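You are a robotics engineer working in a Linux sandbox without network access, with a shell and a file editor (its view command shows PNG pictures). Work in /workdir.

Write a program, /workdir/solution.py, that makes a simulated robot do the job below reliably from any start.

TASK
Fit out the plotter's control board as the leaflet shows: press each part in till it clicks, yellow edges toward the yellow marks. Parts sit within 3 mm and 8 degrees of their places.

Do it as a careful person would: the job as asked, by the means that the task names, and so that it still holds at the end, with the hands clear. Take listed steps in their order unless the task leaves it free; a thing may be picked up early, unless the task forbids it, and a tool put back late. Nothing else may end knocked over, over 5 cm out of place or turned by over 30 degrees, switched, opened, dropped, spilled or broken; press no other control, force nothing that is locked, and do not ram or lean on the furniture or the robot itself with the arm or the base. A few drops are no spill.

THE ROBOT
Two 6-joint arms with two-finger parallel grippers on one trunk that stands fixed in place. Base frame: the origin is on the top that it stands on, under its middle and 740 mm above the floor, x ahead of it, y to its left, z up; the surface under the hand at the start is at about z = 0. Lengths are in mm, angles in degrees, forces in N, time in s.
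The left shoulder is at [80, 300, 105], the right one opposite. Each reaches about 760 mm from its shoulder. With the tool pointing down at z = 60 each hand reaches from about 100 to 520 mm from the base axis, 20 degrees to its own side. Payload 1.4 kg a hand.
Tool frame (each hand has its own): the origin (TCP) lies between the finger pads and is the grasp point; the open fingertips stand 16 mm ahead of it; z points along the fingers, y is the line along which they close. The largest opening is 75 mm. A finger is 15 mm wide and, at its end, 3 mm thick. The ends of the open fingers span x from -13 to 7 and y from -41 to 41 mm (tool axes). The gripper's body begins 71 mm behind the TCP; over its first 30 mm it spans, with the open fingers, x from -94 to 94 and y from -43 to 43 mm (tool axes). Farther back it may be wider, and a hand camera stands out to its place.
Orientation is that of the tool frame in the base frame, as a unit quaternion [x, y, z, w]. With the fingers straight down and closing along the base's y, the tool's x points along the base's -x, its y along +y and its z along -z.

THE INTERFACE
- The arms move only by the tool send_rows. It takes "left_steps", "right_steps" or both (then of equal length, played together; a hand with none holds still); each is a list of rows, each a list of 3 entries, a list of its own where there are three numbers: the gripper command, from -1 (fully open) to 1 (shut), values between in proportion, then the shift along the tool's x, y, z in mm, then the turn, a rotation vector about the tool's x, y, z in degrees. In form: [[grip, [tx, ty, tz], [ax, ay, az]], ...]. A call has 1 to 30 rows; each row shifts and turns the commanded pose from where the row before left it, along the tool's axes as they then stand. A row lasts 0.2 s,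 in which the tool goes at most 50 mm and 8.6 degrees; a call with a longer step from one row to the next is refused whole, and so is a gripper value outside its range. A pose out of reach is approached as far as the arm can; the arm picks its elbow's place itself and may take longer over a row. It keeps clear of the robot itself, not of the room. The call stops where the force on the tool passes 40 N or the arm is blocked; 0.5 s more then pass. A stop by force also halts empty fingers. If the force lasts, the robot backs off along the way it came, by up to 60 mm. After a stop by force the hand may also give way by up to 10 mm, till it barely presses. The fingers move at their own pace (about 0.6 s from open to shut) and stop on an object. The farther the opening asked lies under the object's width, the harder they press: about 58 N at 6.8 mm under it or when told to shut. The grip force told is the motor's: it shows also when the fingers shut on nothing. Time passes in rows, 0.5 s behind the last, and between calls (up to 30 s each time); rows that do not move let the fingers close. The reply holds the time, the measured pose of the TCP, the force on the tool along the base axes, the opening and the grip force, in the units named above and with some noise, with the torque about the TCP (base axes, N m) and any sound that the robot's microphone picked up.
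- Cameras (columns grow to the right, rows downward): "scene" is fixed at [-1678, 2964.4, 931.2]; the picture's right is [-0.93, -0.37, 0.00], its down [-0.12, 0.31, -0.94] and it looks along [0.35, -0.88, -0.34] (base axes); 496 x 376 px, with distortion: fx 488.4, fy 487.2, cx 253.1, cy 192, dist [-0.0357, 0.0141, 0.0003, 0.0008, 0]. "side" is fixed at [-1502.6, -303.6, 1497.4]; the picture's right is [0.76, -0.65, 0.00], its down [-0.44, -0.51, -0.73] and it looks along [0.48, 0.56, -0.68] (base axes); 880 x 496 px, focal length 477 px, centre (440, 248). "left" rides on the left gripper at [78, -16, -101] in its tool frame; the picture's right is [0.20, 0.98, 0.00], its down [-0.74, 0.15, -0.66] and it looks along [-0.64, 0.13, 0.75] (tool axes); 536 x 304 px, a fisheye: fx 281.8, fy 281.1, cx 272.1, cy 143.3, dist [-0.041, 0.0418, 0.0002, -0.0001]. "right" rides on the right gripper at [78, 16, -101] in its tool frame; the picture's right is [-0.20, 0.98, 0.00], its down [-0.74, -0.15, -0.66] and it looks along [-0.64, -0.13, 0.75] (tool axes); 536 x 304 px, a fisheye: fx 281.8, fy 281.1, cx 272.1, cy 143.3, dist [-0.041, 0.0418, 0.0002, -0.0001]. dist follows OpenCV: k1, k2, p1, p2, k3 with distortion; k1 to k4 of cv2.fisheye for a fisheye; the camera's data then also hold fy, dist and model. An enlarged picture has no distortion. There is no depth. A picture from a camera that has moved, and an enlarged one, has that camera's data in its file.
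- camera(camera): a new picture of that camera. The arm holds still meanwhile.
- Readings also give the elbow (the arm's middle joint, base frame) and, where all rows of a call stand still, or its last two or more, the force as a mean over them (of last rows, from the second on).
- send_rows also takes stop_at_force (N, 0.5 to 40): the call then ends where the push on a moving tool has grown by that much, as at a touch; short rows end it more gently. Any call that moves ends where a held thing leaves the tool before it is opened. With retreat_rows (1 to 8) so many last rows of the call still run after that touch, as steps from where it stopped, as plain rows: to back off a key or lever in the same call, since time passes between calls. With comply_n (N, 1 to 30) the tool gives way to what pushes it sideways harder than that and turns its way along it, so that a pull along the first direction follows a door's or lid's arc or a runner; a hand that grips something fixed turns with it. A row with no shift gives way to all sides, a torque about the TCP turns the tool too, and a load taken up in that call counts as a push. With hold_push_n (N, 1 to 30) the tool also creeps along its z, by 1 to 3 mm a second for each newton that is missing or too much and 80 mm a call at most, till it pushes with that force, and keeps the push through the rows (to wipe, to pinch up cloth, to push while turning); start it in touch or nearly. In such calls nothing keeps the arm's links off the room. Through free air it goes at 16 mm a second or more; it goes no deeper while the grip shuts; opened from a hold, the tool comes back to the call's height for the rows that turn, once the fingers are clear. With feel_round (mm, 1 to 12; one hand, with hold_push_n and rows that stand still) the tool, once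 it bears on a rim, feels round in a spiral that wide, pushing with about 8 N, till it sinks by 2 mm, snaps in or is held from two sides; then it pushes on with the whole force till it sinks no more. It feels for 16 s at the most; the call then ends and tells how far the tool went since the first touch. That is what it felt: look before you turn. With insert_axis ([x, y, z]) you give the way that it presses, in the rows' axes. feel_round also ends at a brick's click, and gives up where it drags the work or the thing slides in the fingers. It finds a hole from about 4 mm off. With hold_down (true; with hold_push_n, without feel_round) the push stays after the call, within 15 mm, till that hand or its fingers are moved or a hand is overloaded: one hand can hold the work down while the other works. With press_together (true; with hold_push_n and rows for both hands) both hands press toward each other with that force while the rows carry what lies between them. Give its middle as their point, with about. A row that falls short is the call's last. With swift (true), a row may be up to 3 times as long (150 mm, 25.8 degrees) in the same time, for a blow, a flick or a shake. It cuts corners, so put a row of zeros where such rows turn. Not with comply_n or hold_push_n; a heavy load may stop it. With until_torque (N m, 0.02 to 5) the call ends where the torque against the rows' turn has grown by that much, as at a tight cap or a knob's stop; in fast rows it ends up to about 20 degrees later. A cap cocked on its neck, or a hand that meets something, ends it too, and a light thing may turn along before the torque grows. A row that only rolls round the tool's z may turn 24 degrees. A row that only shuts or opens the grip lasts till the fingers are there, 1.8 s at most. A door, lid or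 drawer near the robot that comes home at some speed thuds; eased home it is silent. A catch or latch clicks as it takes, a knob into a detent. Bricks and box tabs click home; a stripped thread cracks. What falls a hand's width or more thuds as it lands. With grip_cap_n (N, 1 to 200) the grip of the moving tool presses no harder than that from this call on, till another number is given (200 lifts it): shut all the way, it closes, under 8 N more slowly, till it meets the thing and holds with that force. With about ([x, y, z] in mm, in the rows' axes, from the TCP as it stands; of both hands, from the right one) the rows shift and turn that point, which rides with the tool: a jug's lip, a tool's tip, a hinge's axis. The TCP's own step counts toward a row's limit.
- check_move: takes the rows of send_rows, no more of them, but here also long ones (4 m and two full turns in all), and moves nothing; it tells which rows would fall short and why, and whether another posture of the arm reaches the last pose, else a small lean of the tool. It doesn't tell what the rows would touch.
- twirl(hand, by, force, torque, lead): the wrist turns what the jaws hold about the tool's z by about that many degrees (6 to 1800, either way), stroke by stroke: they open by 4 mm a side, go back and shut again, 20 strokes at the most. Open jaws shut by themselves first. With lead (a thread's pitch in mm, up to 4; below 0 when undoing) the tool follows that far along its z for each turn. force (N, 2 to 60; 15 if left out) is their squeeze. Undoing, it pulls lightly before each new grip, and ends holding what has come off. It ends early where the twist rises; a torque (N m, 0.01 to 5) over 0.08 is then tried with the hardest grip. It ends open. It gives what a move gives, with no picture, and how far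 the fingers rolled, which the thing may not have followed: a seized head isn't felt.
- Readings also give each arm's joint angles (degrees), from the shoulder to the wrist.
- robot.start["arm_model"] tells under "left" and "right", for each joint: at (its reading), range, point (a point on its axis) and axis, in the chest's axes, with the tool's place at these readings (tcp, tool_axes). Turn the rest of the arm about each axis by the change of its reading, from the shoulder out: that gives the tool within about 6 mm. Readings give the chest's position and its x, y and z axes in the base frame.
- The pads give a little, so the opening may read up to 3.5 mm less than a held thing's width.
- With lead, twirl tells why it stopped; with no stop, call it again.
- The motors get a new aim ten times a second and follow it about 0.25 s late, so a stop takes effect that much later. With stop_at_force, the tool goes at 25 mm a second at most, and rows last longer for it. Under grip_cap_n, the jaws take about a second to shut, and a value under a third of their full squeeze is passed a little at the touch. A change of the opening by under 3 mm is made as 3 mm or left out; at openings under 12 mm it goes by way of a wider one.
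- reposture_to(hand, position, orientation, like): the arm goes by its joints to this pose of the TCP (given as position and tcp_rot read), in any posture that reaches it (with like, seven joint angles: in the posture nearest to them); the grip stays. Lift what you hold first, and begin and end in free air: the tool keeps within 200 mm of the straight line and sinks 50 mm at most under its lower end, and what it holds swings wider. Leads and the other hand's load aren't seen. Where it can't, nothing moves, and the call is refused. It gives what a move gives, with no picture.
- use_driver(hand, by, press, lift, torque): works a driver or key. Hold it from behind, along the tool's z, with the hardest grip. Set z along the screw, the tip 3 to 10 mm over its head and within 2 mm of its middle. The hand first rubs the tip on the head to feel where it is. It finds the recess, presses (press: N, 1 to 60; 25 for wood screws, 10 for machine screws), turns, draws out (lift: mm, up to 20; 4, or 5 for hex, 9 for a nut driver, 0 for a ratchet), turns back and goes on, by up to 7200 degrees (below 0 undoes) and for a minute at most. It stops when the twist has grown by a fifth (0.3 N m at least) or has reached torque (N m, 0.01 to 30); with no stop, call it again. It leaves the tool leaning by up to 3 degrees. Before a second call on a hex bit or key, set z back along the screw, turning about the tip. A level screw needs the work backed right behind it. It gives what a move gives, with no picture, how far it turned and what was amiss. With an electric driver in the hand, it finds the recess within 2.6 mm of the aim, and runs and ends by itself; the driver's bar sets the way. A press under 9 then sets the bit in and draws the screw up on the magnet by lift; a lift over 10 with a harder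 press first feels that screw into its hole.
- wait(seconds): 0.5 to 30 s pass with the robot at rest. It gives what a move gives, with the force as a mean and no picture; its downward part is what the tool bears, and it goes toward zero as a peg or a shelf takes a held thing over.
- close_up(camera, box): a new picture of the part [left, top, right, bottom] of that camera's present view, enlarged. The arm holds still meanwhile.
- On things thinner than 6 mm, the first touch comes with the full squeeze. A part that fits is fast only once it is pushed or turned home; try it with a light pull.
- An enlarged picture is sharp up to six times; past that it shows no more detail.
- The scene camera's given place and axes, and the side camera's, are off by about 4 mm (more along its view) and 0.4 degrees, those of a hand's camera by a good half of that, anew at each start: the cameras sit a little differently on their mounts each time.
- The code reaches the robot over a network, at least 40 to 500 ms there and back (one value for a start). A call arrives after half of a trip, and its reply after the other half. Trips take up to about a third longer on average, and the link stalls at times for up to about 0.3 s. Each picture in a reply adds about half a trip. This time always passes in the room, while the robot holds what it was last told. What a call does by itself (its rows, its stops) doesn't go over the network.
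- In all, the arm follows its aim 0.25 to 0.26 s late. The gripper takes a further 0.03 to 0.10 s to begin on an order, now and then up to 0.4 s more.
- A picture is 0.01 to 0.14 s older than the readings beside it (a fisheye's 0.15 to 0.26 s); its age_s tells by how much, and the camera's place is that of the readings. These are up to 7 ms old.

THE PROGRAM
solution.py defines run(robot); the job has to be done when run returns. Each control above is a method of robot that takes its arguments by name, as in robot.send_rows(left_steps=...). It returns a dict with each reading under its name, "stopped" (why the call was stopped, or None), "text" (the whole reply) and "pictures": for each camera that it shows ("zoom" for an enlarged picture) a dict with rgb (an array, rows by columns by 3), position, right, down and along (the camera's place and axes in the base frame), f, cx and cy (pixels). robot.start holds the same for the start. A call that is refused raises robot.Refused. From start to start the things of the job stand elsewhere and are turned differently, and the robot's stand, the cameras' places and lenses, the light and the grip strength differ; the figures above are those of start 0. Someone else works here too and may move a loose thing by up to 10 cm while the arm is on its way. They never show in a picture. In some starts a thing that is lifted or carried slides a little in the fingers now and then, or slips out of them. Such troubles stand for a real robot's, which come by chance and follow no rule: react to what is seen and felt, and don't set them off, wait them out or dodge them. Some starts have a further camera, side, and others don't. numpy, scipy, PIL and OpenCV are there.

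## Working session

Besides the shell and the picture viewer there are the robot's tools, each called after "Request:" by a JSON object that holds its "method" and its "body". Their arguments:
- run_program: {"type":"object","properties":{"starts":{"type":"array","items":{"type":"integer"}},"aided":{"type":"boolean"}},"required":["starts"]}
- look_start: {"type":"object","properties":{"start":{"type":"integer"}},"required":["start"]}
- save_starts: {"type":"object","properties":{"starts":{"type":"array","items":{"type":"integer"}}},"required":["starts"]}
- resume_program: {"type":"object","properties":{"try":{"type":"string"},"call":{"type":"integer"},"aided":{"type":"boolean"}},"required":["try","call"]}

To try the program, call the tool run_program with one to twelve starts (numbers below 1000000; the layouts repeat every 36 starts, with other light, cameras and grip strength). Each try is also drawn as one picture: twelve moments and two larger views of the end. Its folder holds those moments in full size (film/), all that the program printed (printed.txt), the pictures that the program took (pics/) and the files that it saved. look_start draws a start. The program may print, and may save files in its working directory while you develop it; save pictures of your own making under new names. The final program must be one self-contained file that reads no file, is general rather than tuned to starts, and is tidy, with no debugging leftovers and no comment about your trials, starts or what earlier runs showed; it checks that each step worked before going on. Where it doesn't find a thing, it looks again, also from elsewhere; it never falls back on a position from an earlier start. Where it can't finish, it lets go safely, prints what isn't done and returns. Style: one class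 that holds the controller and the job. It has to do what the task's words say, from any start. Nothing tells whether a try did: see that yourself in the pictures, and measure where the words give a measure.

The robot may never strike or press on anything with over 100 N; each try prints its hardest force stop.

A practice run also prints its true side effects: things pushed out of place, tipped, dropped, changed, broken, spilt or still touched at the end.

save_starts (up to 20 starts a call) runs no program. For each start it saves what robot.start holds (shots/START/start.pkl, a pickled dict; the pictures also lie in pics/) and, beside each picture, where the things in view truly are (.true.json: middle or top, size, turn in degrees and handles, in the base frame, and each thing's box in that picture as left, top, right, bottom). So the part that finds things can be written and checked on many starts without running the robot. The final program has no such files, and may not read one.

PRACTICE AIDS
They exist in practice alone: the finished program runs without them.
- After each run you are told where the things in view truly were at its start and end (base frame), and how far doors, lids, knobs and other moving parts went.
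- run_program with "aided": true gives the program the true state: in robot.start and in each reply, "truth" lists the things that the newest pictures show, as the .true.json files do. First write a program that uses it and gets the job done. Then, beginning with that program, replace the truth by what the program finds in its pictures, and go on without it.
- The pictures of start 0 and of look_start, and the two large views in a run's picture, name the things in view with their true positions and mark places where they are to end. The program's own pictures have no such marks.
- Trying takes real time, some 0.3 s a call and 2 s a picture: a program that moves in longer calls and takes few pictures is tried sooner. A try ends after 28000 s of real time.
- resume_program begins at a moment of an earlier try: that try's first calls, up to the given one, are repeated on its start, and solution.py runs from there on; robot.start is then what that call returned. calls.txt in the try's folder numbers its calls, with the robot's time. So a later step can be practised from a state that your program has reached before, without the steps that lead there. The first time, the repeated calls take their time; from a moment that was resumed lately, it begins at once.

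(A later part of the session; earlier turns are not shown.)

```bash
cd /workdir && cat src/g_search.py src/h_grasp.py src/i_jam.py
```

```text
# ---------------------------------------------------------------- recognising parts

CELLS = 26
PLAY = 6


def colours_of(shape):
    return [material for material in np.unique(shape.material) if material < M.metal]


def window(centre, cell, count):
    """Points of a square grid round a point of the camera's frame, at right angles to the line of sight."""
    steps = (np.arange(count) - count / 2 + .5) * cell
    return carry(facing(centre), np.stack([*np.meshgrid(steps, steps), np.full((count, count), norm(centre))], -1))


@lru_cache(None)
def templates(kind):
    """The part's colours and edge directions as they show from all round."""
    shape = part_shape(kind)
    cell, poses, rows = shape.radius / 11.5, [], []
    rays = window(220 * Z, cell / 2, 2 * CELLS).reshape(-1, 3)
    for direction in directions(220):
        T = inv(facing(direction)) @ shift(-shape.centre)
        eye = carry(inv(T), -220 * Z)
        label = shape.material[cast(shape, eye, rays @ T[:3, :3])[1]].reshape(CELLS, 2, CELLS, 2)
        layers = [(label == colour).mean((1, 3)) * (3 if colour == M.yellow else 1) / 250 for colour in colours_of(shape)]
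        lines = outline(shape, eye)
        points, out = carry(T, lines.point), lines.out @ T[:3, :3].T
        at = (points[:, 1::-1] * 220 / (220 + points[:, 2:]) / cell + CELLS / 2).astype(int).clip(0, CELLS - 1)
        weight = np.where(lines.inner == lines.outer, .4, 1)
        for wave in (np.cos, np.sin):
            layers.append(np.zeros((CELLS, CELLS)))
            np.add.at(layers[-1], tuple(at.T), 2.5 * weight / weight.sum() * wave(2 * np.arctan2(out[:, 1], out[:, 0])))
        poses.append(T)
        rows.append(np.ravel(layers))
    return poses, np.array(rows, 'f4')


def likely_poses(kind, view, point, keep):
    """Rough poses in which a part near the point would look most like the view."""
    shape, (poses, rows) = part_shape(kind), templates(kind)
    centre, cell, count = carry(inv(view.eye), point), shape.radius / 11.5, 56
    uv = pixels(view.lens, window(centre, cell / 4, 4 * count))
    seen = in_sight(view, uv)
    image = sample(contrast(view, 1.), uv)
    dx, dy = cv2.Sobel(image, -1, 1, 0) / 8, cv2.Sobel(image, -1, 0, 1) / 8
    energy = (dx * dx + dy * dy).sum(2) + .04
    layers = [cv2.GaussianBlur(sample(evidence(view, colour), uv) * seen, (0, 0), 1) for colour in colours_of(shape)]
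    layers += [cv2.GaussianBlur(wave.sum(2) / energy * seen, (0, 0), 2) for wave in (dx * dx - dy * dy, 2 * dx * dy)]
    layers = np.stack([cv2.resize(layer, (count, count), interpolation=cv2.INTER_AREA) for layer in layers], -1)
    square, found = window(Z, 1, CELLS + 2 * PLAY)[..., :2], []
    for angle in range(0, 360, 10):
        turned = sample(layers, square @ turn(2, -angle)[:2, :2] + count / 2 - .5)
        turned[..., -2:] = turned[..., -2:] @ turn(2, 2 * angle)[:2, :2]
        patches = np.lib.stride_tricks.sliding_window_view(turned, (CELLS, CELLS), (0, 1))
        score = patches.reshape((2 * PLAY + 1) ** 2, -1) @ rows.T
        for k in np.argsort(-score.max(0))[:12]:
            y, x = (np.array(divmod(score[:, k].argmax(), 2 * PLAY + 1)) - PLAY) * cell
            found.append((score[:, k].max(), turn(2, angle) @ shift(x, y, norm(centre)) @ poses[k]))
    best = []
    for _, T in sorted(found, key=lambda entry: -entry[0]):
        if len(best) < keep and all(np.trace(T[:3, :3].T @ U[:3, :3]) < 2.8 for U in best):
            best.append(T)
    return [view.eye @ facing(centre) @ T for T in best]


def agreement(shape, T, view, count=64):
    """How well the view's colours suit a pose: the mean evidence where the shape is coloured, that for
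    its yellow edge in square millimetres, and the share of it that shows."""
    points = carry(view.eye, window(carry(inv(view.eye) @ T, shape.centre), 2 * shape.radius / count, count)).reshape(-1, 3)
    eye = carry(inv(T), view.eye[:3, 3])
    rays = carry(inv(T), points) - eye
    depth, index, _ = cast(shape, eye, rays)
    label = shape.material[index]
    points, label = carry(T, eye + depth[label < M.metal, None] * rays[label < M.metal]), label[label < M.metal]
    seen = shows(view, points)
    uv, label = project(view, points[seen])[None], label[seen]
    if len(label) < 30:
        return Record(colour=0., yellow=0., share=0.)
    values = np.choose(label, [sample(evidence(view, m), uv)[0] if m in label else 0 for m in range(M.metal)])
    return Record(colour=values.mean(), share=seen.mean(),
                  yellow=values[label == M.yellow].sum() * (2 * shape.radius / count) ** 2)


def scored(shape, view, found):
    """Adds a score for edges and colours together to a fitted pose."""
    vars(found).update(vars(agreement(shape, found.T, view)))
    found.score = found.fit + .4 * found.colour + .06 * np.tanh(found.yellow / 15)
    found.good = found.fit > .5 and found.score > .62 and found.count > 60
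    return found


def rated(shape, view, T, shift_error, turn_error, **options):
    """The pose near T that suits a view best, with its score."""
    return scored(shape, view, hunt(shape, view, belief(T, shift_error, turn_error), **options))


def hypotheses(kind, view, point):
    """The poses that a part of this kind near the point may have, the likeliest first."""
    shape = part_shape(kind)
    found = [rated(shape, view, T, 4, 7, size=600, keep=1) for T in likely_poses(kind, view, point, 6)]
    best = max(found, key=lambda each: each.score).T
    found += [rated(shape, view, best @ turn(2, angle), 3, 4) for angle in (0, 180)]
    return sorted(found, key=lambda each: -each.score)


# ---------------------------------------------------------------- clues on the bench

SPOT_ROWS = (234, 600)
SPOTS = grid(3. * np.arange(SPOT_ROWS[0]) - 40, 3. * np.arange(SPOT_ROWS[1]) - 900, (12,)).astype('f4')
NEUTRAL = (M.white, M.grey, M.black, M.metal)


def spot_map(index, values):
    return np.bincount(index, values, len(SPOTS)).astype('f4').reshape(SPOT_ROWS)


def chart(view, spots, board, solids):
    """Lays a wide view out on the bench: at which spots it shows each kind's colour that is not the board's own."""
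    eye = view.eye[:3, 3]
    index = np.nonzero(norm(spots - eye) < 2.1 * eye[2])[0]
    index = index[within(view.lens, project(view, spots[index]), 2)]
    index = index[~hidden(eye, spots[index], view.blockers[:9], 2)]
    index = index[~hidden(eye, spots[index], np.r_[view.blockers[9:], solids], 8)]
    uv, shape = np.array_split(project(view, spots[index])[None], 8, 1), board_shape()
    behind = shape.material[cast(shape, carry(inv(board), eye), (spots[index] - eye) @ board[:3, :3])[1]]

    def showing(material):
        return np.concatenate([sample(evidence(view, material), part)[0] for part in uv])

    def clear_of(*materials):
        return cv2.dilate(spot_map(index, np.isin(behind, materials)), np.ones((3, 3))).ravel()[index] == 0

    odd = np.maximum(-np.max([*map(showing, (M.table, M.pink, M.pcb))], 0), 0) * clear_of(*NEUTRAL, M.yellow, M.green, M.orange)
    clues = {}
    for kind, row in KINDS.items():
        colour = MATERIALS.index(row.colour)
        clues[kind] = (np.maximum(showing(colour), 0) * (clear_of(*NEUTRAL) if colour in NEUTRAL else clear_of(colour))
                       + odd * (.5 if kind == 'controller' else .15))
    return Record(eye=eye, index=index, points=spots[index], clues=clues)


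def strike(sheet, solids):
    """Takes the clues out of a chart that these solids account for."""
    rays = sheet.points - sheet.eye
    covered = hidden(sheet.eye, sheet.eye + rays * (sheet.eye[2] / -rays[:, 2:]), solids, 4)
    for values in sheet.clues.values():
        values[covered] = 0


def clue_map(sheets, kind):
    """How much of a part's colour shows round each spot, as a share of what is usual."""
    index = np.concatenate([sheet.index for sheet in sheets])
    size = KINDS[kind].blob / 3
    total, seen = (cv2.GaussianBlur(spot_map(index, values), (0, 0), size)
                   for values in (np.concatenate([sheet.clues[kind] for sheet in sheets]), None))
    share = total / (seen + .5)
    bands = [cv2.morphologyEx(share, cv2.MORPH_OPEN, np.ones(size)) for size in ((1, 23), (23, 1))]
    return (share - np.maximum(*bands)).ravel()


# ---------------------------------------------------------------- what is known of a part

def new_part(kind, T):
    """A part lies at T, unless a hand has it at the pose held in its tool frame. Once fitted, it has a step."""
    return Record(kind=kind, shape=part_shape(kind), T=T, weight=belief(T, 30, 30).weight, view=None, sure=False,
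                  yellow=0., hand=None, held=None, width=0., step=None)


def middle(part):
    return carry(part.T, part.shape.centre)


def lowest(shape, T):
    return carry(T, shape.corners)[..., 2].min(-1)


def note(part, found, view, known):
    """Takes a sight of a part into its pose. Tells whether the yellow edge is on the side where it was thought to be."""
    part.T, part.weight = merged(part.shape, known, found, view)
    part.view = view
    if part.kind == 'knob' and not part.hand and part.T[2, 2] < -.7:
        part.T = part.T @ shift(0, 0, 17.5) @ turn(0, 180)
    part.yellow += np.tanh((found.yellow - agreement(part.shape, found.T @ turn(2, 180), view).yellow) / 15)
    if part.yellow < -.3:
        part.T, part.yellow = part.T @ turn(2, 180), -part.yellow
        return False
    return True
# ---------------------------------------------------------------- ways to hold a part

def grasps_along(shape, axis):
    """Yields the tool's pose, the width held and a cost for how loosely, for grasps that close along an axis."""
    across = [axis - 2, axis - 1]
    low, high = shape.low[:, across], shape.high[:, across]
    cells = grid(*(np.arange(a + .4, b, 1.) for a, b in zip(low.min(0), high.max(0))))
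    covers = ((cells[:, None] > low) & (cells[:, None] < high)).all(2)
    cells, covers = cells[covers.any(1)], covers[covers.any(1)]
    sturdy = covers & ((shape.high - shape.low).min(1) > 1) & (shape.material[:-1] != M.pins)
    tops, bottoms = (np.array([np.where(blocks, end, -99).max(1) for blocks in (covers, sturdy)], 'f4')
                     for end in (shape.high[:, axis], -shape.low[:, axis]))
    for sign, angle in itertools.product((1, -1), np.radians(np.arange(0, 360, 15))):
        y, z = sign * np.eye(3)[axis], np.array([np.cos(angle), np.sin(angle)]) @ np.eye(3)[across]
        R = np.array([np.cross(y, z), y, z]).T
        flat, centre = (cells @ R[across][:, ::2]).astype('f4'), shape.centre @ R
        places = grid(centre[0] + np.arange(-15, 14, 3.),
                      np.arange(flat[:, 1].min() - TIP + 3.5, flat[:, 1].max() - 8, 1.5)).astype('f4')
        px, pz = np.moveaxis(flat - places[:, None], -1, 0)
        inset = np.minimum(np.minimum(6.8 - px, TIP - pz), (px + 5 + .8 * (TIP - pz)) * .78)
        top, bottom = (np.where(inset > -1.3, ends[0], -99).max(1) for ends in (tops, bottoms))
        touch = (inset > 1) & (pz > -6) & (tops[1] > top[:, None] - .8) & (bottoms[1] > bottom[:, None] - .8)
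        area = touch.sum(1) + 1e-6
        middle = touch @ cells / area[:, None]
        radius = np.sqrt(np.abs(touch @ (cells ** 2).sum(1) / area - (middle ** 2).sum(1))) * np.minimum(area / 40, 1) ** .3
        cost = (8 * np.maximum(4.2 - radius, 0) ** 2 + .02 * norm(middle - shape.centre[across]) ** 2
                + .15 * ((touch * px).sum(1) / area) ** 2 + 60 / area)
        for width in np.unique(top + bottom):
            good = np.nonzero((cost < 16) & (top + bottom == width))[0]
            for k in good[places[good, 1] < places[good, 1].min(initial=99) + 8]:
                yield pose(R, np.eye(3)[axis] * (top[k] - bottom[k]) / 2 + R[:, ::2] @ places[k]), float(width), cost[k]


@lru_cache(None)
def grasps(kind):
    """The ways to hold a part, in its own frame."""
    rows = [row for axis in range(1 if kind == 'knob' else 3) for row in grasps_along(part_shape(kind), axis)]
    if kind == 'knob':
        rows = [(turn(2, angle) @ tool, width, cost + tool[1, 3] ** 2)
                for tool, width, cost in rows if abs(tool[1, 3] + 9 * tool[1, 2]) < 2 for angle in range(0, 180, 30)]
    return Record(**dict(zip(('tool', 'width', 'cost'), map(np.array, zip(*rows)))))


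def some(ways, index):
    return Record(**{name: values[index] for name, values in vars(ways).items()})


def cheapest(ways, cost, count, random):
    """A varied choice of the grasps with the least cost, which is added to their own."""
    total = ways.cost + cost
    index = np.argsort(total + (2 if count > 1 else .3) * random.gumbel(size=len(total)))[:min(count, np.isfinite(total).sum())]
    return some(Record(tool=ways.tool, width=ways.width, cost=total), index)


def one_way(tool, width):
    return Record(tool=tool[None], width=np.array([width]), cost=np.zeros(1))


def hand_points(hand, tools, widths):
    """Points on the fingers and the gripper's body for several poses and openings."""
    points = np.r_[finger_points(0), body_points(hand)]
    sides = np.r_[np.repeat([.5, -.5], len(finger_points(0)) // 2), np.zeros(len(body_points(hand)))]
    return carry(tools, points + np.multiply.outer(widths, sides)[..., None] * Y)


def reserve(hand):
    """How much farther off than its fingertips each of the hand's points is to keep."""
    return np.clip(.1 * (4 - hand_points(hand, np.eye(4), 0)[:, 2]), 0, 8)


def near(solids, point, distance):
    return solids[(solids @ np.r_[point, 1]).max(1) < distance]


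def room(hand, tools, widths, solids):
    """The least gap between the hand and the solids or the bench top."""
    points, extra = hand_points(hand, tools, widths), reserve(hand)
    tips, middle = extra < 2.1, tools[:, :3, 3].mean(0)
    gaps = np.concatenate([gap(points[:, tips], near(solids, middle, 75)), gap(points[:, ~tips], near(solids, middle, 210))], 1)
    return np.minimum((gaps - np.r_[extra[tips], extra[~tips]]).min(1), (points[..., 2] - extra + 1.5).min(1))


def passing(giver, giving, taking):
    """For each grasp of the giver and each of the other hand, the cost of passing a part between them."""
    taker, cost = OTHER[giver], np.full((len(giving.width), len(taking.width)), np.inf)
    points, extra = hand_points(giver, giving.tool, giving.width + 4).astype('f4'), 1.5 * reserve(giver)
    tips = extra < 3.1
    for k, (tool, width) in enumerate(zip(taking.tool, taking.width)):
        solids = placed(tool, gripper_solids(taker, round(width) + 2))
        solids = np.r_[solids, placed(tool, gripper_solids(taker, round(width) + 10)[:8])]
        index = np.nonzero(giving.tool[:, :3, 2] @ tool[:3, 2] < .3)[0]
        space = (gap(points[index][:, tips], solids[[0, 1, 2, 3, 12, 13, 14, 15]]) - extra[tips]).min(1)
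        index, space = index[space > 1], space[space > 1]
        space = np.minimum(space, (gap(points[index][:, ~tips], solids) - extra[~tips]).min(1))
        cost[index[space > 1], k] = 14 / space[space > 1] + 4 * (1 + giving.tool[index[space > 1], :3, 2] @ tool[:3, 2])
    return cost
# ---------------------------------------------------------------- parts whose prongs are jammed through the board

HALF_BOARD = np.array([112.5, 75])
STROKE = 5


def prongs(kind):
    """The corners of what a part plugs in with, at the height of its shoulder."""
    row = KINDS[kind]
    return np.concatenate([grid(span(x, w - .8), span(y, d - .8), (row.shoulder,)) for x, y, w, d in row.slots])


def way_out(kind, T):
    """How far a part at T in the board's frame has to slide till its prongs are clear of the board."""
    corners = carry(T, prongs(kind))[..., :2]
    return np.minimum(HALF_BOARD - corners.min(-2), HALF_BOARD + corners.max(-2)).min(-1)


def contour(shape):
    """Points round a shape as seen from above."""
    low, high = shape.low.min(0), shape.high.max(0)
    xs, ys = (np.linspace(low[k], high[k], int(high[k] - low[k])) for k in (0, 1))
    return np.r_[grid(xs, ys[[0, -1]], (0,)), grid(xs[[0, -1]], ys, (0,))]


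def gap_map(solids, height):
    """A quick look-up of the gap from the solids, for points at one height in the board's frame."""
    image = gap(grid(np.arange(-160, 161.), np.arange(-130, 131.), (height,)), solids).reshape(321, 261)
    return lambda points: sample(image, points[..., 1::-1].reshape(-1, points.shape[-2], 2) + (130, 160)).reshape(points.shape[:-1])


def strokes(kind, T, obstacles, sockets):
    """The ways to slide a jammed part a little with one finger while the other bears on a socket: their frames
    with y along the push, the places of the socket's wall and the part's back along that, and the part's new poses."""
    rim, corners = contour(part_shape(kind)), prongs(kind)[:, :2]
    lines = shift(*T[:2, 3], 0) @ turn(2, np.arange(0, 360, 5))
    points = carry(inv(lines) @ T, rim)
    back, front = (s * np.where(np.abs(points[..., 0]) < 8, s * points[..., 1], 0).min(1) for s in (1, -1))
    places = np.arange(-80., 80)
    strip = carry(lines @ shift(np.outer(back, Y)), grid((-8, -5, -2, 2, 5, 8), places, (0,)))
    blocked, firm = ((look_up(strip) < .2).reshape(len(lines), 6, -1) for look_up in (obstacles, sockets))
    clear = ~np.lib.stride_tricks.sliding_window_view(blocked.any(1), 7, 1).any(2)
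    places = places[3:-7]
    wall = blocked.any(1)[:, 3:-7] & clear[:, 4:] & firm[:, 2:4].any(1)[:, :-10] & clear[:, places.searchsorted(-4), None]
    wall &= (places < -12) & (places > STROKE - 78) | (places > (front - back + STROKE)[:, None]) & (places < 68)
    good = wall.any(1)
    lines, back, brace = lines[good], back[good], (back + .5 + places[np.where(wall, np.abs(places), 99).argmin(1)])[good]
    moved = inv(lines) @ T
    for _ in range(STROKE):
        points = carry(moved, rim)
        depth = np.where(np.abs(points[..., 0]) < 6.5, points[..., 1], 99)
        contact = np.exp((depth.min(1, keepdims=True) - depth) / .3)
        lever = (contact * points[..., 0]).sum(1) / contact.sum(1)
        angle = np.degrees(lever / max((corners ** 2).sum(1).mean(), 100))
        moved = shift(moved[:, :3, 3] + Y) @ turn(2, angle) @ pose(moved[:, :3, :3])
    return lines, brace, back, lines @ moved


def first_strokes(kind, T, solids):
    """Yields strokes that begin a short way to the board's edge, the best first."""
    board, rim = board_shape(), contour(part_shape(kind))
    tall = board.high[:, 2] == SOCKET_TOP
    sockets = gap_map([*map(cuboid, board.low[tall], board.high[tall])], 3)
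    obstacles, count = gap_map(solids, 1.8), itertools.count()
    queue, known = [(0, 0, next(count), T, None)], set()
    for _ in range(6000):
        if not queue:
            return
        _, cost, _, T, first = heapq.heappop(queue)
        if first and way_out(kind, T) < 0:
            yield first
            queue = [entry for entry in queue if entry[4] is not first]
            heapq.heapify(queue)
            known = set()
            continue
        key = (*np.round(T[:2, 3] / 2), round(twist(T)[2] % 180 / 10))
        if key not in known:
            known.add(key)
            *lines, poses = strokes(kind, T, obstacles, sockets)
            if len(poses):
                space, left = obstacles(carry(poses, rim)).min(1), way_out(kind, poses)
                for k in np.nonzero(space > min(0, obstacles(carry(T, rim)).min() - .3))[0]:
                    total = cost + STROKE + min(left[k], 0) + max(2 - space[k], 0) ** 2
                    heapq.heappush(queue, (total + 1.3 * max(left[k], 0), total, next(count), poses[k],
                                           first or Record(line=lines[0][k], brace=lines[1][k], back=lines[2][k], end=poses[k])))
```

```bash
cd /workdir && cat src/m_arm.py src/n_look.py
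```

```text
# ---------------------------------------------------------------- the controller and the job

class Setback(Exception):
    """A step did not come off."""


NOMINAL = {hand: arm_model(hand) for hand in SIDE}
USUAL_ERRORS = np.array([0, 0, -1, 0, 0, 0, .05, .2, .35, 0, 0, -.6, 0, 0])
ERROR_SPREAD = np.array([1.5, 1.5, 2.5, 3, 3, 3.5, .05, .2, .5, 6, 5, 3, .6, .7])
DEADBAND = np.array([.2, .45, .35, .28, .35, .3])
STIFFNESS = np.array([24.4, 24.4, 24.4, 3.05, 3.05, 3.05])
FIXED = np.array([cuboid((-40, -35, 0), (35, 35, 900))]
                 + [cuboid((0, y - 50, 0), (110, y + 50, 150)) for y in (300, -300)]
                 + [cuboid((15, y - 105, 0), (105, y + 105, 22)) for y in (300, -300)])
PARKED = np.array([5., -30, 105, 75, 90, 0])
LOOKOUT = np.array([45., -5, 105, 70, 90, 0])
CRUISE = 60.
APPROACH = 65.
HANDOVER = 25.


class Fitter:
    def __init__(self, robot):
        self.robot, self.readings, pictures = robot, robot.start, robot.start['pictures']
        self.random = np.random.default_rng(0)
        self.arm = {hand: arm_model(hand, USUAL_ERRORS) for hand in SIDE}
        self.command = {hand: self.joints(hand) for hand in SIDE}
        self.unsure = set(SIDE)
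        self.grip = {hand: -1. for hand in SIDE}
        self.lens = {hand: lens_of(pictures[hand]) for hand in SIDE}
        self.given_mount = {hand: inv(forward(NOMINAL[hand], self.joints(hand))) @ camera_pose(pictures[hand]) for hand in SIDE}
        self.mount = dict(self.given_mount)
        self.gain = {hand: BENCH / bench_colour([pictures[hand]['rgb']]) for hand in SIDE}
        self.sightings, self.overviews, self.board, self.holders, self.parts = [], [], None, {}, []
        self.clicked = False
        self.leaflet = placed(shift(440, 0, 0) @ turn(1, 20), cuboid((0, -700, -100), (300, 700, 400)))

    # ------------------------------------------------------------ the arms

    def joints(self, hand):
        rotation = Rotation.from_quat(self.readings[hand + '_tcp_rot']).as_matrix()
        return backward(NOMINAL[hand], pose(rotation, self.readings[hand + '_position']))

    def tool(self, hand):
        return forward(self.arm[hand], self.joints(hand))

    def width(self, hand):
        return self.readings[hand + '_width']

    def listen(self):
        self.clicked |= any(sound in self.readings.get('heard', '') for sound in ('snap', 'click'))

    def anchor(self, hand):
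        """Sets the command to where the arm stands, since rows are counted from it."""
        joints = self.joints(hand)
        T = forward(NOMINAL[hand], joints)
        self.command[hand] = joints
        with suppress(self.robot.Refused):
            self.readings = self.robot.reposture_to(hand=hand, position=T[:3, 3].tolist(), like=np.insert(joints, 2, 0).tolist(),
                                                    orientation=Rotation.from_matrix(T[:3, :3]).as_quat().tolist())
            self.unsure.discard(hand)

    def rows(self, hand, commands):
        tools = forward(NOMINAL[hand], np.r_[[self.command[hand]], commands])
        return {hand + '_steps': [[self.grip[hand], step[:3, 3].tolist(), twist(step).tolist()]
                                  for step in inv(tools[:-1]) @ tools[1:]]}

    def send(self, hand, stops, speed=45., **options):
        """Plays joint commands from stop to stop, in rows no longer than speed. Tells whether they all ran."""
        commands = np.concatenate([paced(NOMINAL[hand], a, b, speed) for a, b in zip([self.command[hand], *stops], stops)])
        for part in np.split(commands, range(30, len(commands), 30)):
            rows = self.rows(hand, part)
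            near_other = norm(forward(self.arm[hand], part)[:, :3, 3] - self.tool(OTHER[hand])[:3, 3]).min() < 350
            if near_other and len(part) > 4 and 'would meet' in self.robot.check_move(**rows)['text']:
                return False
            self.readings = self.robot.send_rows(**rows, **options)
            self.listen()
            self.command[hand] = part[-1]
            if self.readings['stopped'] or 'out of reach' in self.readings['text']:
                self.command[hand] = self.joints(hand)
                self.unsure.add(hand)
                return False
        return True

    def follow(self, hand, stops, speed=45.):
        """Goes through the given joint angles, with the command ahead by what friction takes."""
        stops = stops + DEADBAND * np.clip(np.diff([self.joints(hand), *stops], axis=0) / .15, -1, 1)
        if not self.send(hand, [*stops, stops[-1]], speed):
            raise Setback('the arm was stopped on its way')

    def settle(self, hand, goal, tolerance=.4, tries=4):
        """Creeps up on joint angles till the fingertips are within the tolerance."""
        stuck = np.zeros(6)
        for _ in range(tries):
            before = self.joints(hand)
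            error = difference(forward(self.arm[hand], goal), self.tool(hand), 10 * Z)
            if norm(error[:3]) < tolerance and norm(error[3:]) < 1.2 * tolerance:
                return
            way = np.sign(goal - before) * (np.abs(goal - before) > tolerance * np.array([.06, .06, .06, .12, .15, .3]))
            lead = np.maximum(way * (self.command[hand] - before), .7 * DEADBAND) + stuck
            self.send(hand, [np.where(way, goal + way * lead, self.command[hand])] * 2)
            stuck = .25 * DEADBAND * (np.abs(self.joints(hand) - before) < .02) * np.abs(way)

    def glide(self, hand, T, speed=12., tolerance=None):
        """Takes the tool along a straight line to a pose nearby."""
        start = self.tool(hand)
        step = difference(T, start)
        shares = np.linspace(0, 1, int(norm(step[:3]) / speed) + 2)[1:]
        stops = backward(self.arm[hand], np.array([nudge(start, share * step, np.zeros(3)) for share in shares]))
        if slack(self.arm[hand], stops).min() < -1:
            raise Setback('the pose is out of reach')
        self.follow(hand, stops)
        if tolerance:
            self.settle(hand, stops[-1], tolerance)

    def bear(self, hand, joints, force, rows=1, **options):
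        """Commands the arm so that, at these joint angles, the fingertips bear on something with this force."""
        return self.send(hand, [joints + force @ jacobian(self.arm[hand], joints)[:3] / STIFFNESS] * rows, 20, **options)

    def set_width(self, hand, width, **options):
        self.grip[hand] = float(np.clip(1 - 2 * width / OPEN, -1, 1))
        self.send(hand, [self.command[hand]], **options)

    def load(self, hand):
        return next((part for part in self.parts if part.hand == hand), None)

    def arm_solids(self, hand, joints=None):
        upper, fore, wrist, tool = links(self.arm[hand], self.joints(hand) if joints is None else joints)
        return np.r_[placed(tool, gripper_solids(hand, round(self.width(hand), 1))),
                     [placed(wrist, cuboid((-35, -45, -40), (110, 45, 45))), placed(fore, cuboid((0, -40, 0), (275, 40, 95))),
                      placed(upper, cuboid((-35, -45, 0), (35, 45, 300)))]]

    def clearance(self, hand, joints, solids, floor=0., loaded=True):
        """The least gap between the arm with its load and the solids or a level floor, for each set of joint angles."""
        points, part = np.r_[finger_points(round(self.width(hand)))[::7], body_points(hand)], self.load(hand)
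        if part and loaded:
            points = np.r_[points, carry(part.held, part.shape.corners[::3])]
        points, limbs = carry(forward(self.arm[hand], joints), points), arm_points(self.arm[hand], joints)
        own = norm(points[..., None, :] - limbs[..., None, :6, :]).min((-1, -2)) - 45
        return np.min([gap(points, solids).min(-1), points[..., 2].min(-1) - floor, own,
                       gap(limbs[..., 4:, :], solids).min(-1) - 40], 0)

    def bench(self):
        """How far the bench top goes to the right and to the left; the board is at its middle."""
        return np.array([-410, 410]) if self.board is None else self.board[1, 3] + np.array([-650, 650])

    def furniture(self):
        beyond = [cuboid((-900, y, -900), (2000, y + 900, 2000)) for y in self.bench() + (-915, 15)]
        return np.r_[FIXED, beyond, [self.leaflet]]

    def surroundings(self, hand):
        return np.r_[self.furniture(), self.arm_solids(OTHER[hand]) - (0, 0, 0, 25)]

    def route(self, hand, goal):
        """Joint angles to pass through on a free way to the goal."""
        start, solids, arm = self.joints(hand), self.surroundings(hand), self.arm[hand]
        ends = self.clearance(hand, np.array([start, goal]), solids, 55)

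        def free(a, b):
            way = np.linspace(a, b, int(np.abs(b - a).max() / 2.5) + 3)
            tcp = forward(arm, np.r_[way, [start, goal]])[:, :3, 3]
            wanted = np.minimum(15, (ends - 2 + .2 * norm(tcp[:-2, None] - tcp[-2:])).min(1))
            return (self.clearance(hand, way, solids, 55) > wanted).all()

        if free(start, goal):
            return [goal]
        trees = [[start]], [[goal]]
        for count in range(600):
            near_end, far_end = trees[count % 2], trees[1 - count % 2]
            spread = self.random.uniform(2, 10 + count / 4)
            point = (start + self.random.uniform(-.1, 1.1) * (goal - start) if count % 3 else near_end[0][0])
            point = point + spread * (self.random.normal(size=6) - (0, .7, 0, 0, 0, 0))
            if slack(arm, point) > 2:
                near_way, far_way = (min(tree, key=lambda way: norm(way[-1] - point)) for tree in (near_end, far_end))
                if free(near_way[-1], point):
                    near_end.append(near_way + [point])
                    if free(point, far_way[-1]):
                        way = (near_way + [point] + far_way[::-1])[::1 if count % 2 == 0 else -1]
                        for k in range(len(way) - 2, 0, -1):
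                            if free(way[k - 1], way[k + 1]):
                                del way[k]
                        return way[1:]
        raise Setback('there is no free way for the arm')

    def travel(self, hand, goal):
        """Moves through free air to the given joint angles."""
        if hand in self.unsure:
            self.anchor(hand)
        self.follow(hand, self.route(hand, goal))

    def effort(self, hand, joints):
        """Roughly the seconds that it takes to go to these joint angles."""
        return np.abs(joints - self.joints(hand)).max(-1) / 35

    def park(self, hand):
        """Takes a hand up and out of the other's way."""
        options = PARKED - np.outer((0,) if self.board is None else (55, 40, 25, 10, 0), np.eye(6)[0])
        goal = options[np.argmax(np.minimum(self.clearance(hand, options, self.furniture()), 30))]
        if np.abs(self.joints(hand) - goal).max() > 3:
            self.travel(hand, goal)
    # ------------------------------------------------------------ the cameras

    def eye(self, hand):
        return self.tool(hand) @ self.mount[hand]

    def picture(self, hand, target=None, radius=0.):
        """The hand camera's whole view, or a close-up of a ball round the target."""
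        if target is None:
            picture = self.robot.camera(camera=hand)['pictures'][hand]
        else:
            point = carry(inv(self.eye(hand)), target)
            half = np.clip(self.lens[hand].focal[0] * radius / norm(point), 36, HEIGHT / 2)
            middle = np.clip(pixels(self.lens[hand], point), half, self.lens[hand].size - half)
            picture = self.robot.close_up(camera=hand, box=np.r_[middle - half, middle + half].tolist())['pictures']['zoom']
        view = Record(hand=hand, rgb=picture['rgb'], lens=lens_of(picture), width=self.width(hand), gain=self.gain[hand],
                      joints=backward(NOMINAL[hand], camera_pose(picture) @ inv(self.given_mount[hand])), cache={},
                      blockers=np.r_[gripper_solids(hand, 0)[:9], self.arm_solids(OTHER[hand]), self.arm_solids(hand)[-1:], FIXED[:3]])
        return self.update(view)

    def update(self, view):
        """Places a view by the latest calibration."""
        view.tool = forward(self.arm[view.hand], view.joints)
        view.blockers[:9] = placed(view.tool, gripper_solids(view.hand, round(view.width, 1))[:9])
        view.eye = view.tool @ self.mount[view.hand]
        return view

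    def postures(self, hand, eyes):
        """The free joint angles that put the camera at some of these poses."""
        joints = backward(self.arm[hand], eyes @ inv(self.mount[hand]))
        joints = joints[slack(self.arm[hand], joints) > 4][:300]
        return joints[self.clearance(hand, joints, self.surroundings(hand), 45) > 12]

    def vantages(self, hand, target, distance, heights=(35, 80), count=1500):
        """Free joint angles at which the camera has the target well before its fingers."""
        height = self.random.uniform(*heights, count)
        bearing, roll = self.random.uniform(0, 360, (2, count))
        return self.postures(hand, shift(target) @ turn(2, bearing) @ turn(1, 90 + height) @ shift(0, 0, -distance)
                             @ turn(2, roll) @ turn(0, -14))

    def sees(self, hand, joints, points):
        """Which points the camera has in plain view at these joint angles."""
        eye = forward(self.arm[hand], joints) @ self.mount[hand]
        local = carry(inv(eye), points)
        seen = (local[:, 2] > 50) & within(self.lens[hand], pixels(self.lens[hand], local), 5)
        solids = np.r_[self.arm_solids(hand, joints)[[*range(9), -1]], FIXED, [self.leaflet], self.arm_solids(OTHER[hand])[8:]]
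        seen[seen] = ~hidden(eye[:3, 3], points[seen], solids, 2)
        return seen

    # ------------------------------------------------------------ calibration

    def calibrate_mount(self, hand):
        """Finds where the camera sits on the hand from the look of the open fingers."""
        self.set_width(hand, OPEN)
        view = self.picture(hand, carry(self.tool(hand), 5 * Z), 56)
        fingers = finger_outline(view.width, self.mount[hand][:3, 3])
        fit = max((refine(fingers, [view], belief(view.tool, 3, .15), view.tool @ shift(.75 * a, b, .65 * a), (10, 8, 5, 3, 2, 2))
                   for a in (-3, -1, 1, 3) for b in (-3, -1, 1, 3)), key=lambda found: found.fit)
        if fit.fit > .55:
            self.mount[hand] = inv(fit.T) @ view.eye
        return fit.fit > .55

    def note_board(self, view, board):
        """Takes a sight of the board into the arms' errors and the board's place."""
        self.sightings.append((view.hand, view.joints, inv(view.eye) @ board))
        seen = {hand: [s for s in self.sightings if s[0] == hand] for hand in SIDE}

        def misfit(x):
            errors = []
            for hand, own in zip(SIDE, x[2:].reshape(2, -1)):
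                errors.append((own - USUAL_ERRORS) / ERROR_SPREAD)
                if seen[hand]:
                    _, joints, boards = map(np.array, zip(*seen[hand]))
                    boards = forward(arm_model(hand, own), joints) @ self.mount[hand] @ boards
                    errors.append((difference(boards, shift(*x[:2], BOARD_TOP) @ turn(2, -90)) / np.repeat([1, .22], 3)).ravel())
            return np.concatenate(errors)

        guess = np.r_[(board if self.board is None else self.board)[:2, 3], self.arm['left'].errors, self.arm['right'].errors]
        x = least_squares(misfit, guess, loss='soft_l1', f_scale=2, max_nfev=15, x_scale='jac').x
        self.board = shift(*x[:2], BOARD_TOP) @ turn(2, -90)
        self.arm = {hand: arm_model(hand, own) for hand, own in zip(SIDE, x[2:].reshape(2, -1))}
        self.update(view)

    def sight_board(self, view, spreads):
        """Looks for the board in a view, and learns from it if it shows well."""
        shape = board_shape()
        guess = shift(300, 0, BOARD_TOP) @ turn(2, -90) if self.board is None else self.board
        for _ in range(3):
            start = swarm(*top_tints(shape, M.pcb), [view], guess, spreads, self.random, size=2000, rounds=8)[0]
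            found = refine(shape, [view], belief(start, 30, 10), reaches=(8, 6, 4, 3, 2, 2))
            if found.fit > .58 and found.count > 600:
                self.note_board(view, found.T)
                return True
        return False

    def calibrate(self):
        for hand in SIDE:
            mounted = self.calibrate_mount(hand)
            self.park(hand)
            if not mounted:
                self.calibrate_mount(hand)
        for hand in SIDE:
            for heading in (0, -20, 20, -35):
                self.travel(hand, LOOKOUT + (heading, 0, 0, 0, 0, 0))
                self.overviews.append(self.picture(hand))
                if self.sight_board(self.overviews[-1], (50, 150, 10, 2, 2, 6) if self.board is None else (25, 25, 12, 3, 3, 4)):
                    break
            else:
                raise Setback('the board is not to be seen')
            self.park(OTHER[hand])
            for distance in (270, 210, 300, 200, 260, 240, 280, 330):
                earlier = np.array([joints for by, joints, _ in self.sightings if by == hand])
                options = self.vantages(hand, self.board[:3, 3], distance)
                if len(earlier) < 5 and len(options):
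                    novelty = norm((options[:, None] - earlier) * (1, 1, 1, 1, 1, .4)).min(1)
                    with suppress(Setback):
                        self.travel(hand, options[np.argmax(novelty - 15 * self.effort(hand, options))])
                        self.sight_board(self.picture(hand, self.board[:3, 3], 150), (6, 6, 5, 1, 1, 1))
                        if distance > 250:
                            self.overviews.append(self.picture(hand))
            self.park(hand)
```

```bash
cd /workdir && cat src/o_survey.py
```

```text
    # ------------------------------------------------------------ finding things

    def loose(self):
        return [part for part in self.parts if not part.hand and part.step is None]

    def forget(self, part):
        self.parts = [other for other in self.parts if other is not part]

    def lying(self, but=None):
        """The solids of the parts that no hand holds."""
        return np.concatenate([np.zeros((0, FACES, 4)), *(placed(part.T, part.shape.solids) for part in self.parts
                                                          if part is not but and not part.hand)])

    def things(self, but=None):
        """The solids of all that lies on the bench."""
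        return np.concatenate([placed(self.board, board_shape().solids), self.lying(but),
                               *(placed(T, holder_shape(number).solids) for number, T in self.holders.items())])

    def masked(self, view, but=None):
        """The view with all parts but one as things that may hide others."""
        held = [placed(self.tool(part.hand) @ part.held, part.shape.solids) for part in self.parts if part.hand and part is not but]
        return Record(**{**vars(view), 'blockers': np.concatenate([view.blockers, self.lying(but), *held])})

    def place_leaflet(self, views):
        guess = shift(530, self.board[1, 3], 0) @ turn(2, -90) @ turn(0, 64)
        start = swarm(*leaflet_tints(), views, guess, (35, 100, 1, .3, .3, 6), self.random, size=1200, rounds=8)[0]
        found = refine(leaflet_shape(), views, belief(start, (15, 15, 1), (.3, .3, 4)), reaches=(8, 6, 4, 3, 2))
        if found.fit > .35 and found.count > 150:
            self.leaflet = placed(found.T, cuboid((-215, -5, -130), (215, 302, 4)))
        return found.fit > .5 and found.count > 150

    def place_holder(self, number, views):
        shape = holder_shape(number)
        guess = self.holders.get(number, self.board @ shift(540 * number - 270, 0, -BOARD_TOP))
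        views = [view for view in views if shows(view, guess[None, :3, 3] + grid((-40, 40), (-60, 60), (5,))).sum() > 1][-4:]
        if not views:
            return False
        start = swarm(*top_tints(shape, M.pink), views, guess, (40, 40, 1, .2, .2, 14), self.random, size=1000)[0]
        found = refine(shape, views, belief(start, (10, 10, 1), (.3, .3, 5)), reaches=(6, 4, 3, 2))
        if found.fit > .4 and found.count > 300:
            self.holders[number] = found.T
        return found.fit > .5 and found.count > 300

    def spots(self):
        """Where the middle of a part may be, and how likely that is."""
        spots = SPOTS.copy()
        x, y, _ = np.abs(carry(inv(self.board), spots)).T
        spots[(x < 112) & (y < 75), 2] += BOARD_TOP
        reach = np.hypot(spots[:, 0] - 60, np.abs(spots[:, 1]) - 300)
        chance = (x < 625) * (reach < 700) * (spots[:, 0] > 0) * np.exp(-.5 * (x / 420) ** 2 - .5 * (y / 260) ** 2)
        return spots, chance

    def overlook(self, wanted):
        """Takes a wide picture of the spots that are wanted most."""
        spots, best = self.spots()[0], (0, None, None)
        points = spots[self.random.choice(len(spots), 250, p=wanted / wanted.sum())]
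        for hand in SIDE:
            targets = points[self.random.integers(len(points), size=1500)]
            bearing, roll, height, distance = self.random.uniform((0, 0, 50, 280), (360, 360, 90, 420), (1500, 4)).T
            eyes = shift(targets) @ turn(2, bearing) @ turn(1, 90 + height) @ shift(-distance[:, None] * Z) @ turn(2, roll) @ turn(0, -10)
            for joints in self.postures(hand, eyes)[:40]:
                eye = (forward(self.arm[hand], joints) @ self.mount[hand])[:3, 3]
                gain = self.sees(hand, joints, points[norm(points - eye) < 1.8 * eye[2]]).sum() / (12 + self.effort(hand, joints))
                best = max(best, (gain, hand, joints), key=lambda option: option[0])
        _, hand, joints = best
        if hand is None:
            raise Setback('there is no place to look from')
        self.park(OTHER[hand])
        self.travel(hand, joints)
        return self.picture(hand)

    def view_cost(self, hand, joints, point, earlier):
        """How badly a point shows from a posture; also when that is too much like earlier lines of sight."""
        sight = point - (forward(self.arm[hand], joints) @ self.mount[hand])[:3, 3]
        alike = max((unit(sight) @ unit(point - eye) for eye in earlier), default=0)
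        hidden_share = 1 - self.sees(hand, joints, point + grid((-22, 22), (-22, 22), (8,))).mean()
        return 40 * hidden_share + max(norm(sight) - 240, 0) / 15 + 40 * max(unit(sight)[2] + .62, 0) + 60 * max(alike - .75, 0)

    def face(self, point, earlier=()):
        """Brings a camera to where it sees a point well, unless one is there. Returns its hand."""
        options = [(self.view_cost(hand, self.joints(hand), point, earlier), hand, None) for hand in SIDE]
        if min(options)[0] < 4:
            return min(options)[1]
        for hand, distance in itertools.product(SIDE, (205, 270, 340)):
            postures = self.vantages(hand, point, distance, (42, 75), 500)
            for joints in postures[np.argsort(self.effort(hand, postures) + self.random.uniform(0, 2, len(postures)))[:14]]:
                options.append((self.view_cost(hand, joints, point, earlier) + self.effort(hand, joints) + 1, hand, joints))
        _, hand, joints = min(options, key=lambda option: option[0])
        if joints is not None:
            self.park(OTHER[hand])
            self.travel(hand, joints)
        return hand

    def examine(self, point, kinds, earlier):
        """Takes a close look at a clue. Returns the part that is there, if any, and where the camera was."""
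        view = self.masked(self.picture(self.face(point, earlier), point, 42))
        kind, found = max(((kind, hypotheses(kind, view, point)[0]) for kind in kinds), key=lambda entry: entry[1].score)
        part = new_part(kind, found.T)
        if not (found.good and -8 < lowest(part.shape, part.T) < 36 and gap(middle(part), self.lying()) > 2):
            return None, view.eye[:3, 3]
        note(part, found, view, part)
        self.parts.append(part)
        return part, view.eye[:3, 3]

    def study(self, part):
        """Looks at a part from other sides, till two views agree on its pose. Forgets it if it isn't there."""
        eyes = [part.view.eye[:3, 3]]
        for _ in range(3):
            view = self.masked(self.picture(self.face(middle(part), eyes), middle(part), part.shape.radius + 16), part)
            eyes.append(view.eye[:3, 3])
            fresh = hypotheses(part.kind, view, middle(part))[:3] + [rated(part.shape, view, part.T, 3, 4)]
            new, old = max(((new, rated(part.shape, part.view, new.T, 3, 3)) for new in fresh),
                           key=lambda pair: pair[0].score + pair[1].score)
            if new.good:
                first, part.yellow = (old, part.view) if old.good else (new, view), 1.
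                note(part, *first, belief(new.T, 30, 30))
                if old.good:
                    note(part, new, view, loosened(part, 1.5, .5))
                    part.sure = True
                    return
        self.forget(part)

    def missing(self):
        return Counter(kind for kind, _, _ in STEPS) - Counter(part.kind for part in self.parts)

    def leads(self, sheets, misses, least):
        """The spots where missing parts seem to be, each with the kinds that it may be."""
        spots, chance = self.spots()
        maps = {kind: clue_map(sheets, kind) * (chance > 0) for kind in self.missing()}
        for part in self.parts:
            for values in maps.values():
                values[norm(spots[:, :2] - middle(part)[:2]) < part.shape.radius * (.6 if part.sure else 1.2)] = 0
        for point, kinds, _ in misses:
            for kind in maps.keys() & kinds:
                maps[kind][norm(spots - point) < 20] *= .55
        leads = []
        for kind, values in maps.items():
            k = values.argmax()
            if values[k] > least:
                leads.append((spots[k].astype(float), [other for other in maps if maps[other][k] >= .6 * values[k]], values[k]))
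        return leads

    def nearness(self, point, earlier=()):
        return min(self.view_cost(hand, self.joints(hand), point, earlier) for hand in SIDE)

    def search(self, around=None, rounds=16):
        """Looks over the bench till all parts are found, first of all round a given point."""
        spots, chance = self.spots()
        if around is not None:
            chance = chance * (.02 + np.exp(-.5 * (norm(spots - around) / 70) ** 2))
        views, self.overviews = [self.update(view) for view in self.overviews], []
        furniture = [partial(self.place_holder, number) for number in (0, 1)] + [self.place_leaflet] * bool(views)
        sheets, misses, seen = [], [], np.zeros(len(spots))
        for count in range(rounds):
            if count or not views:
                with suppress(Setback):
                    views.append(self.overlook(chance * .15 ** seen))
            furniture = [place for place in furniture if not (views and place(views))]
            for view in views[len(sheets):]:
                sheets.append(chart(view, spots, self.board, np.r_[FIXED[3:], [self.leaflet - (0, 0, 0, 6)]]))
                strike(sheets[-1], self.lying())
                seen[sheets[-1].index] += 1
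            while sheets and self.follow_lead(sheets, misses, max(.4 - .035 * count, .1)):
                pass
            if not self.missing():
                return

    def follow_lead(self, sheets, misses, least):
        """Takes the handiest close look that is due. Tells whether there was one."""
        looks = [(self.nearness(point) - 10 * strength, point, kinds, None) for point, kinds, strength in self.leads(sheets, misses, least)]
        looks += [(self.nearness(middle(part), [part.view.eye[:3, 3]]), middle(part), None, part) for part in self.loose() if not part.sure]
        if not looks:
            return False
        _, point, kinds, part = min(looks, key=lambda look: look[0])
        try:
            if part:
                self.study(part)
                if part.sure:
                    for sheet in sheets:
                        strike(sheet, placed(part.T, part.shape.solids))
                else:
                    misses.append((point, [part.kind], part.view.eye[:3, 3]))
            else:
                found, eye = self.examine(point, kinds, [eye for other, _, eye in misses if norm(other - point) < 25])
                misses.append((point, [] if found else kinds, eye))
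        except Setback:
            self.forget(part)
            misses.append((point, list(KINDS), point + Z))
        return True
```

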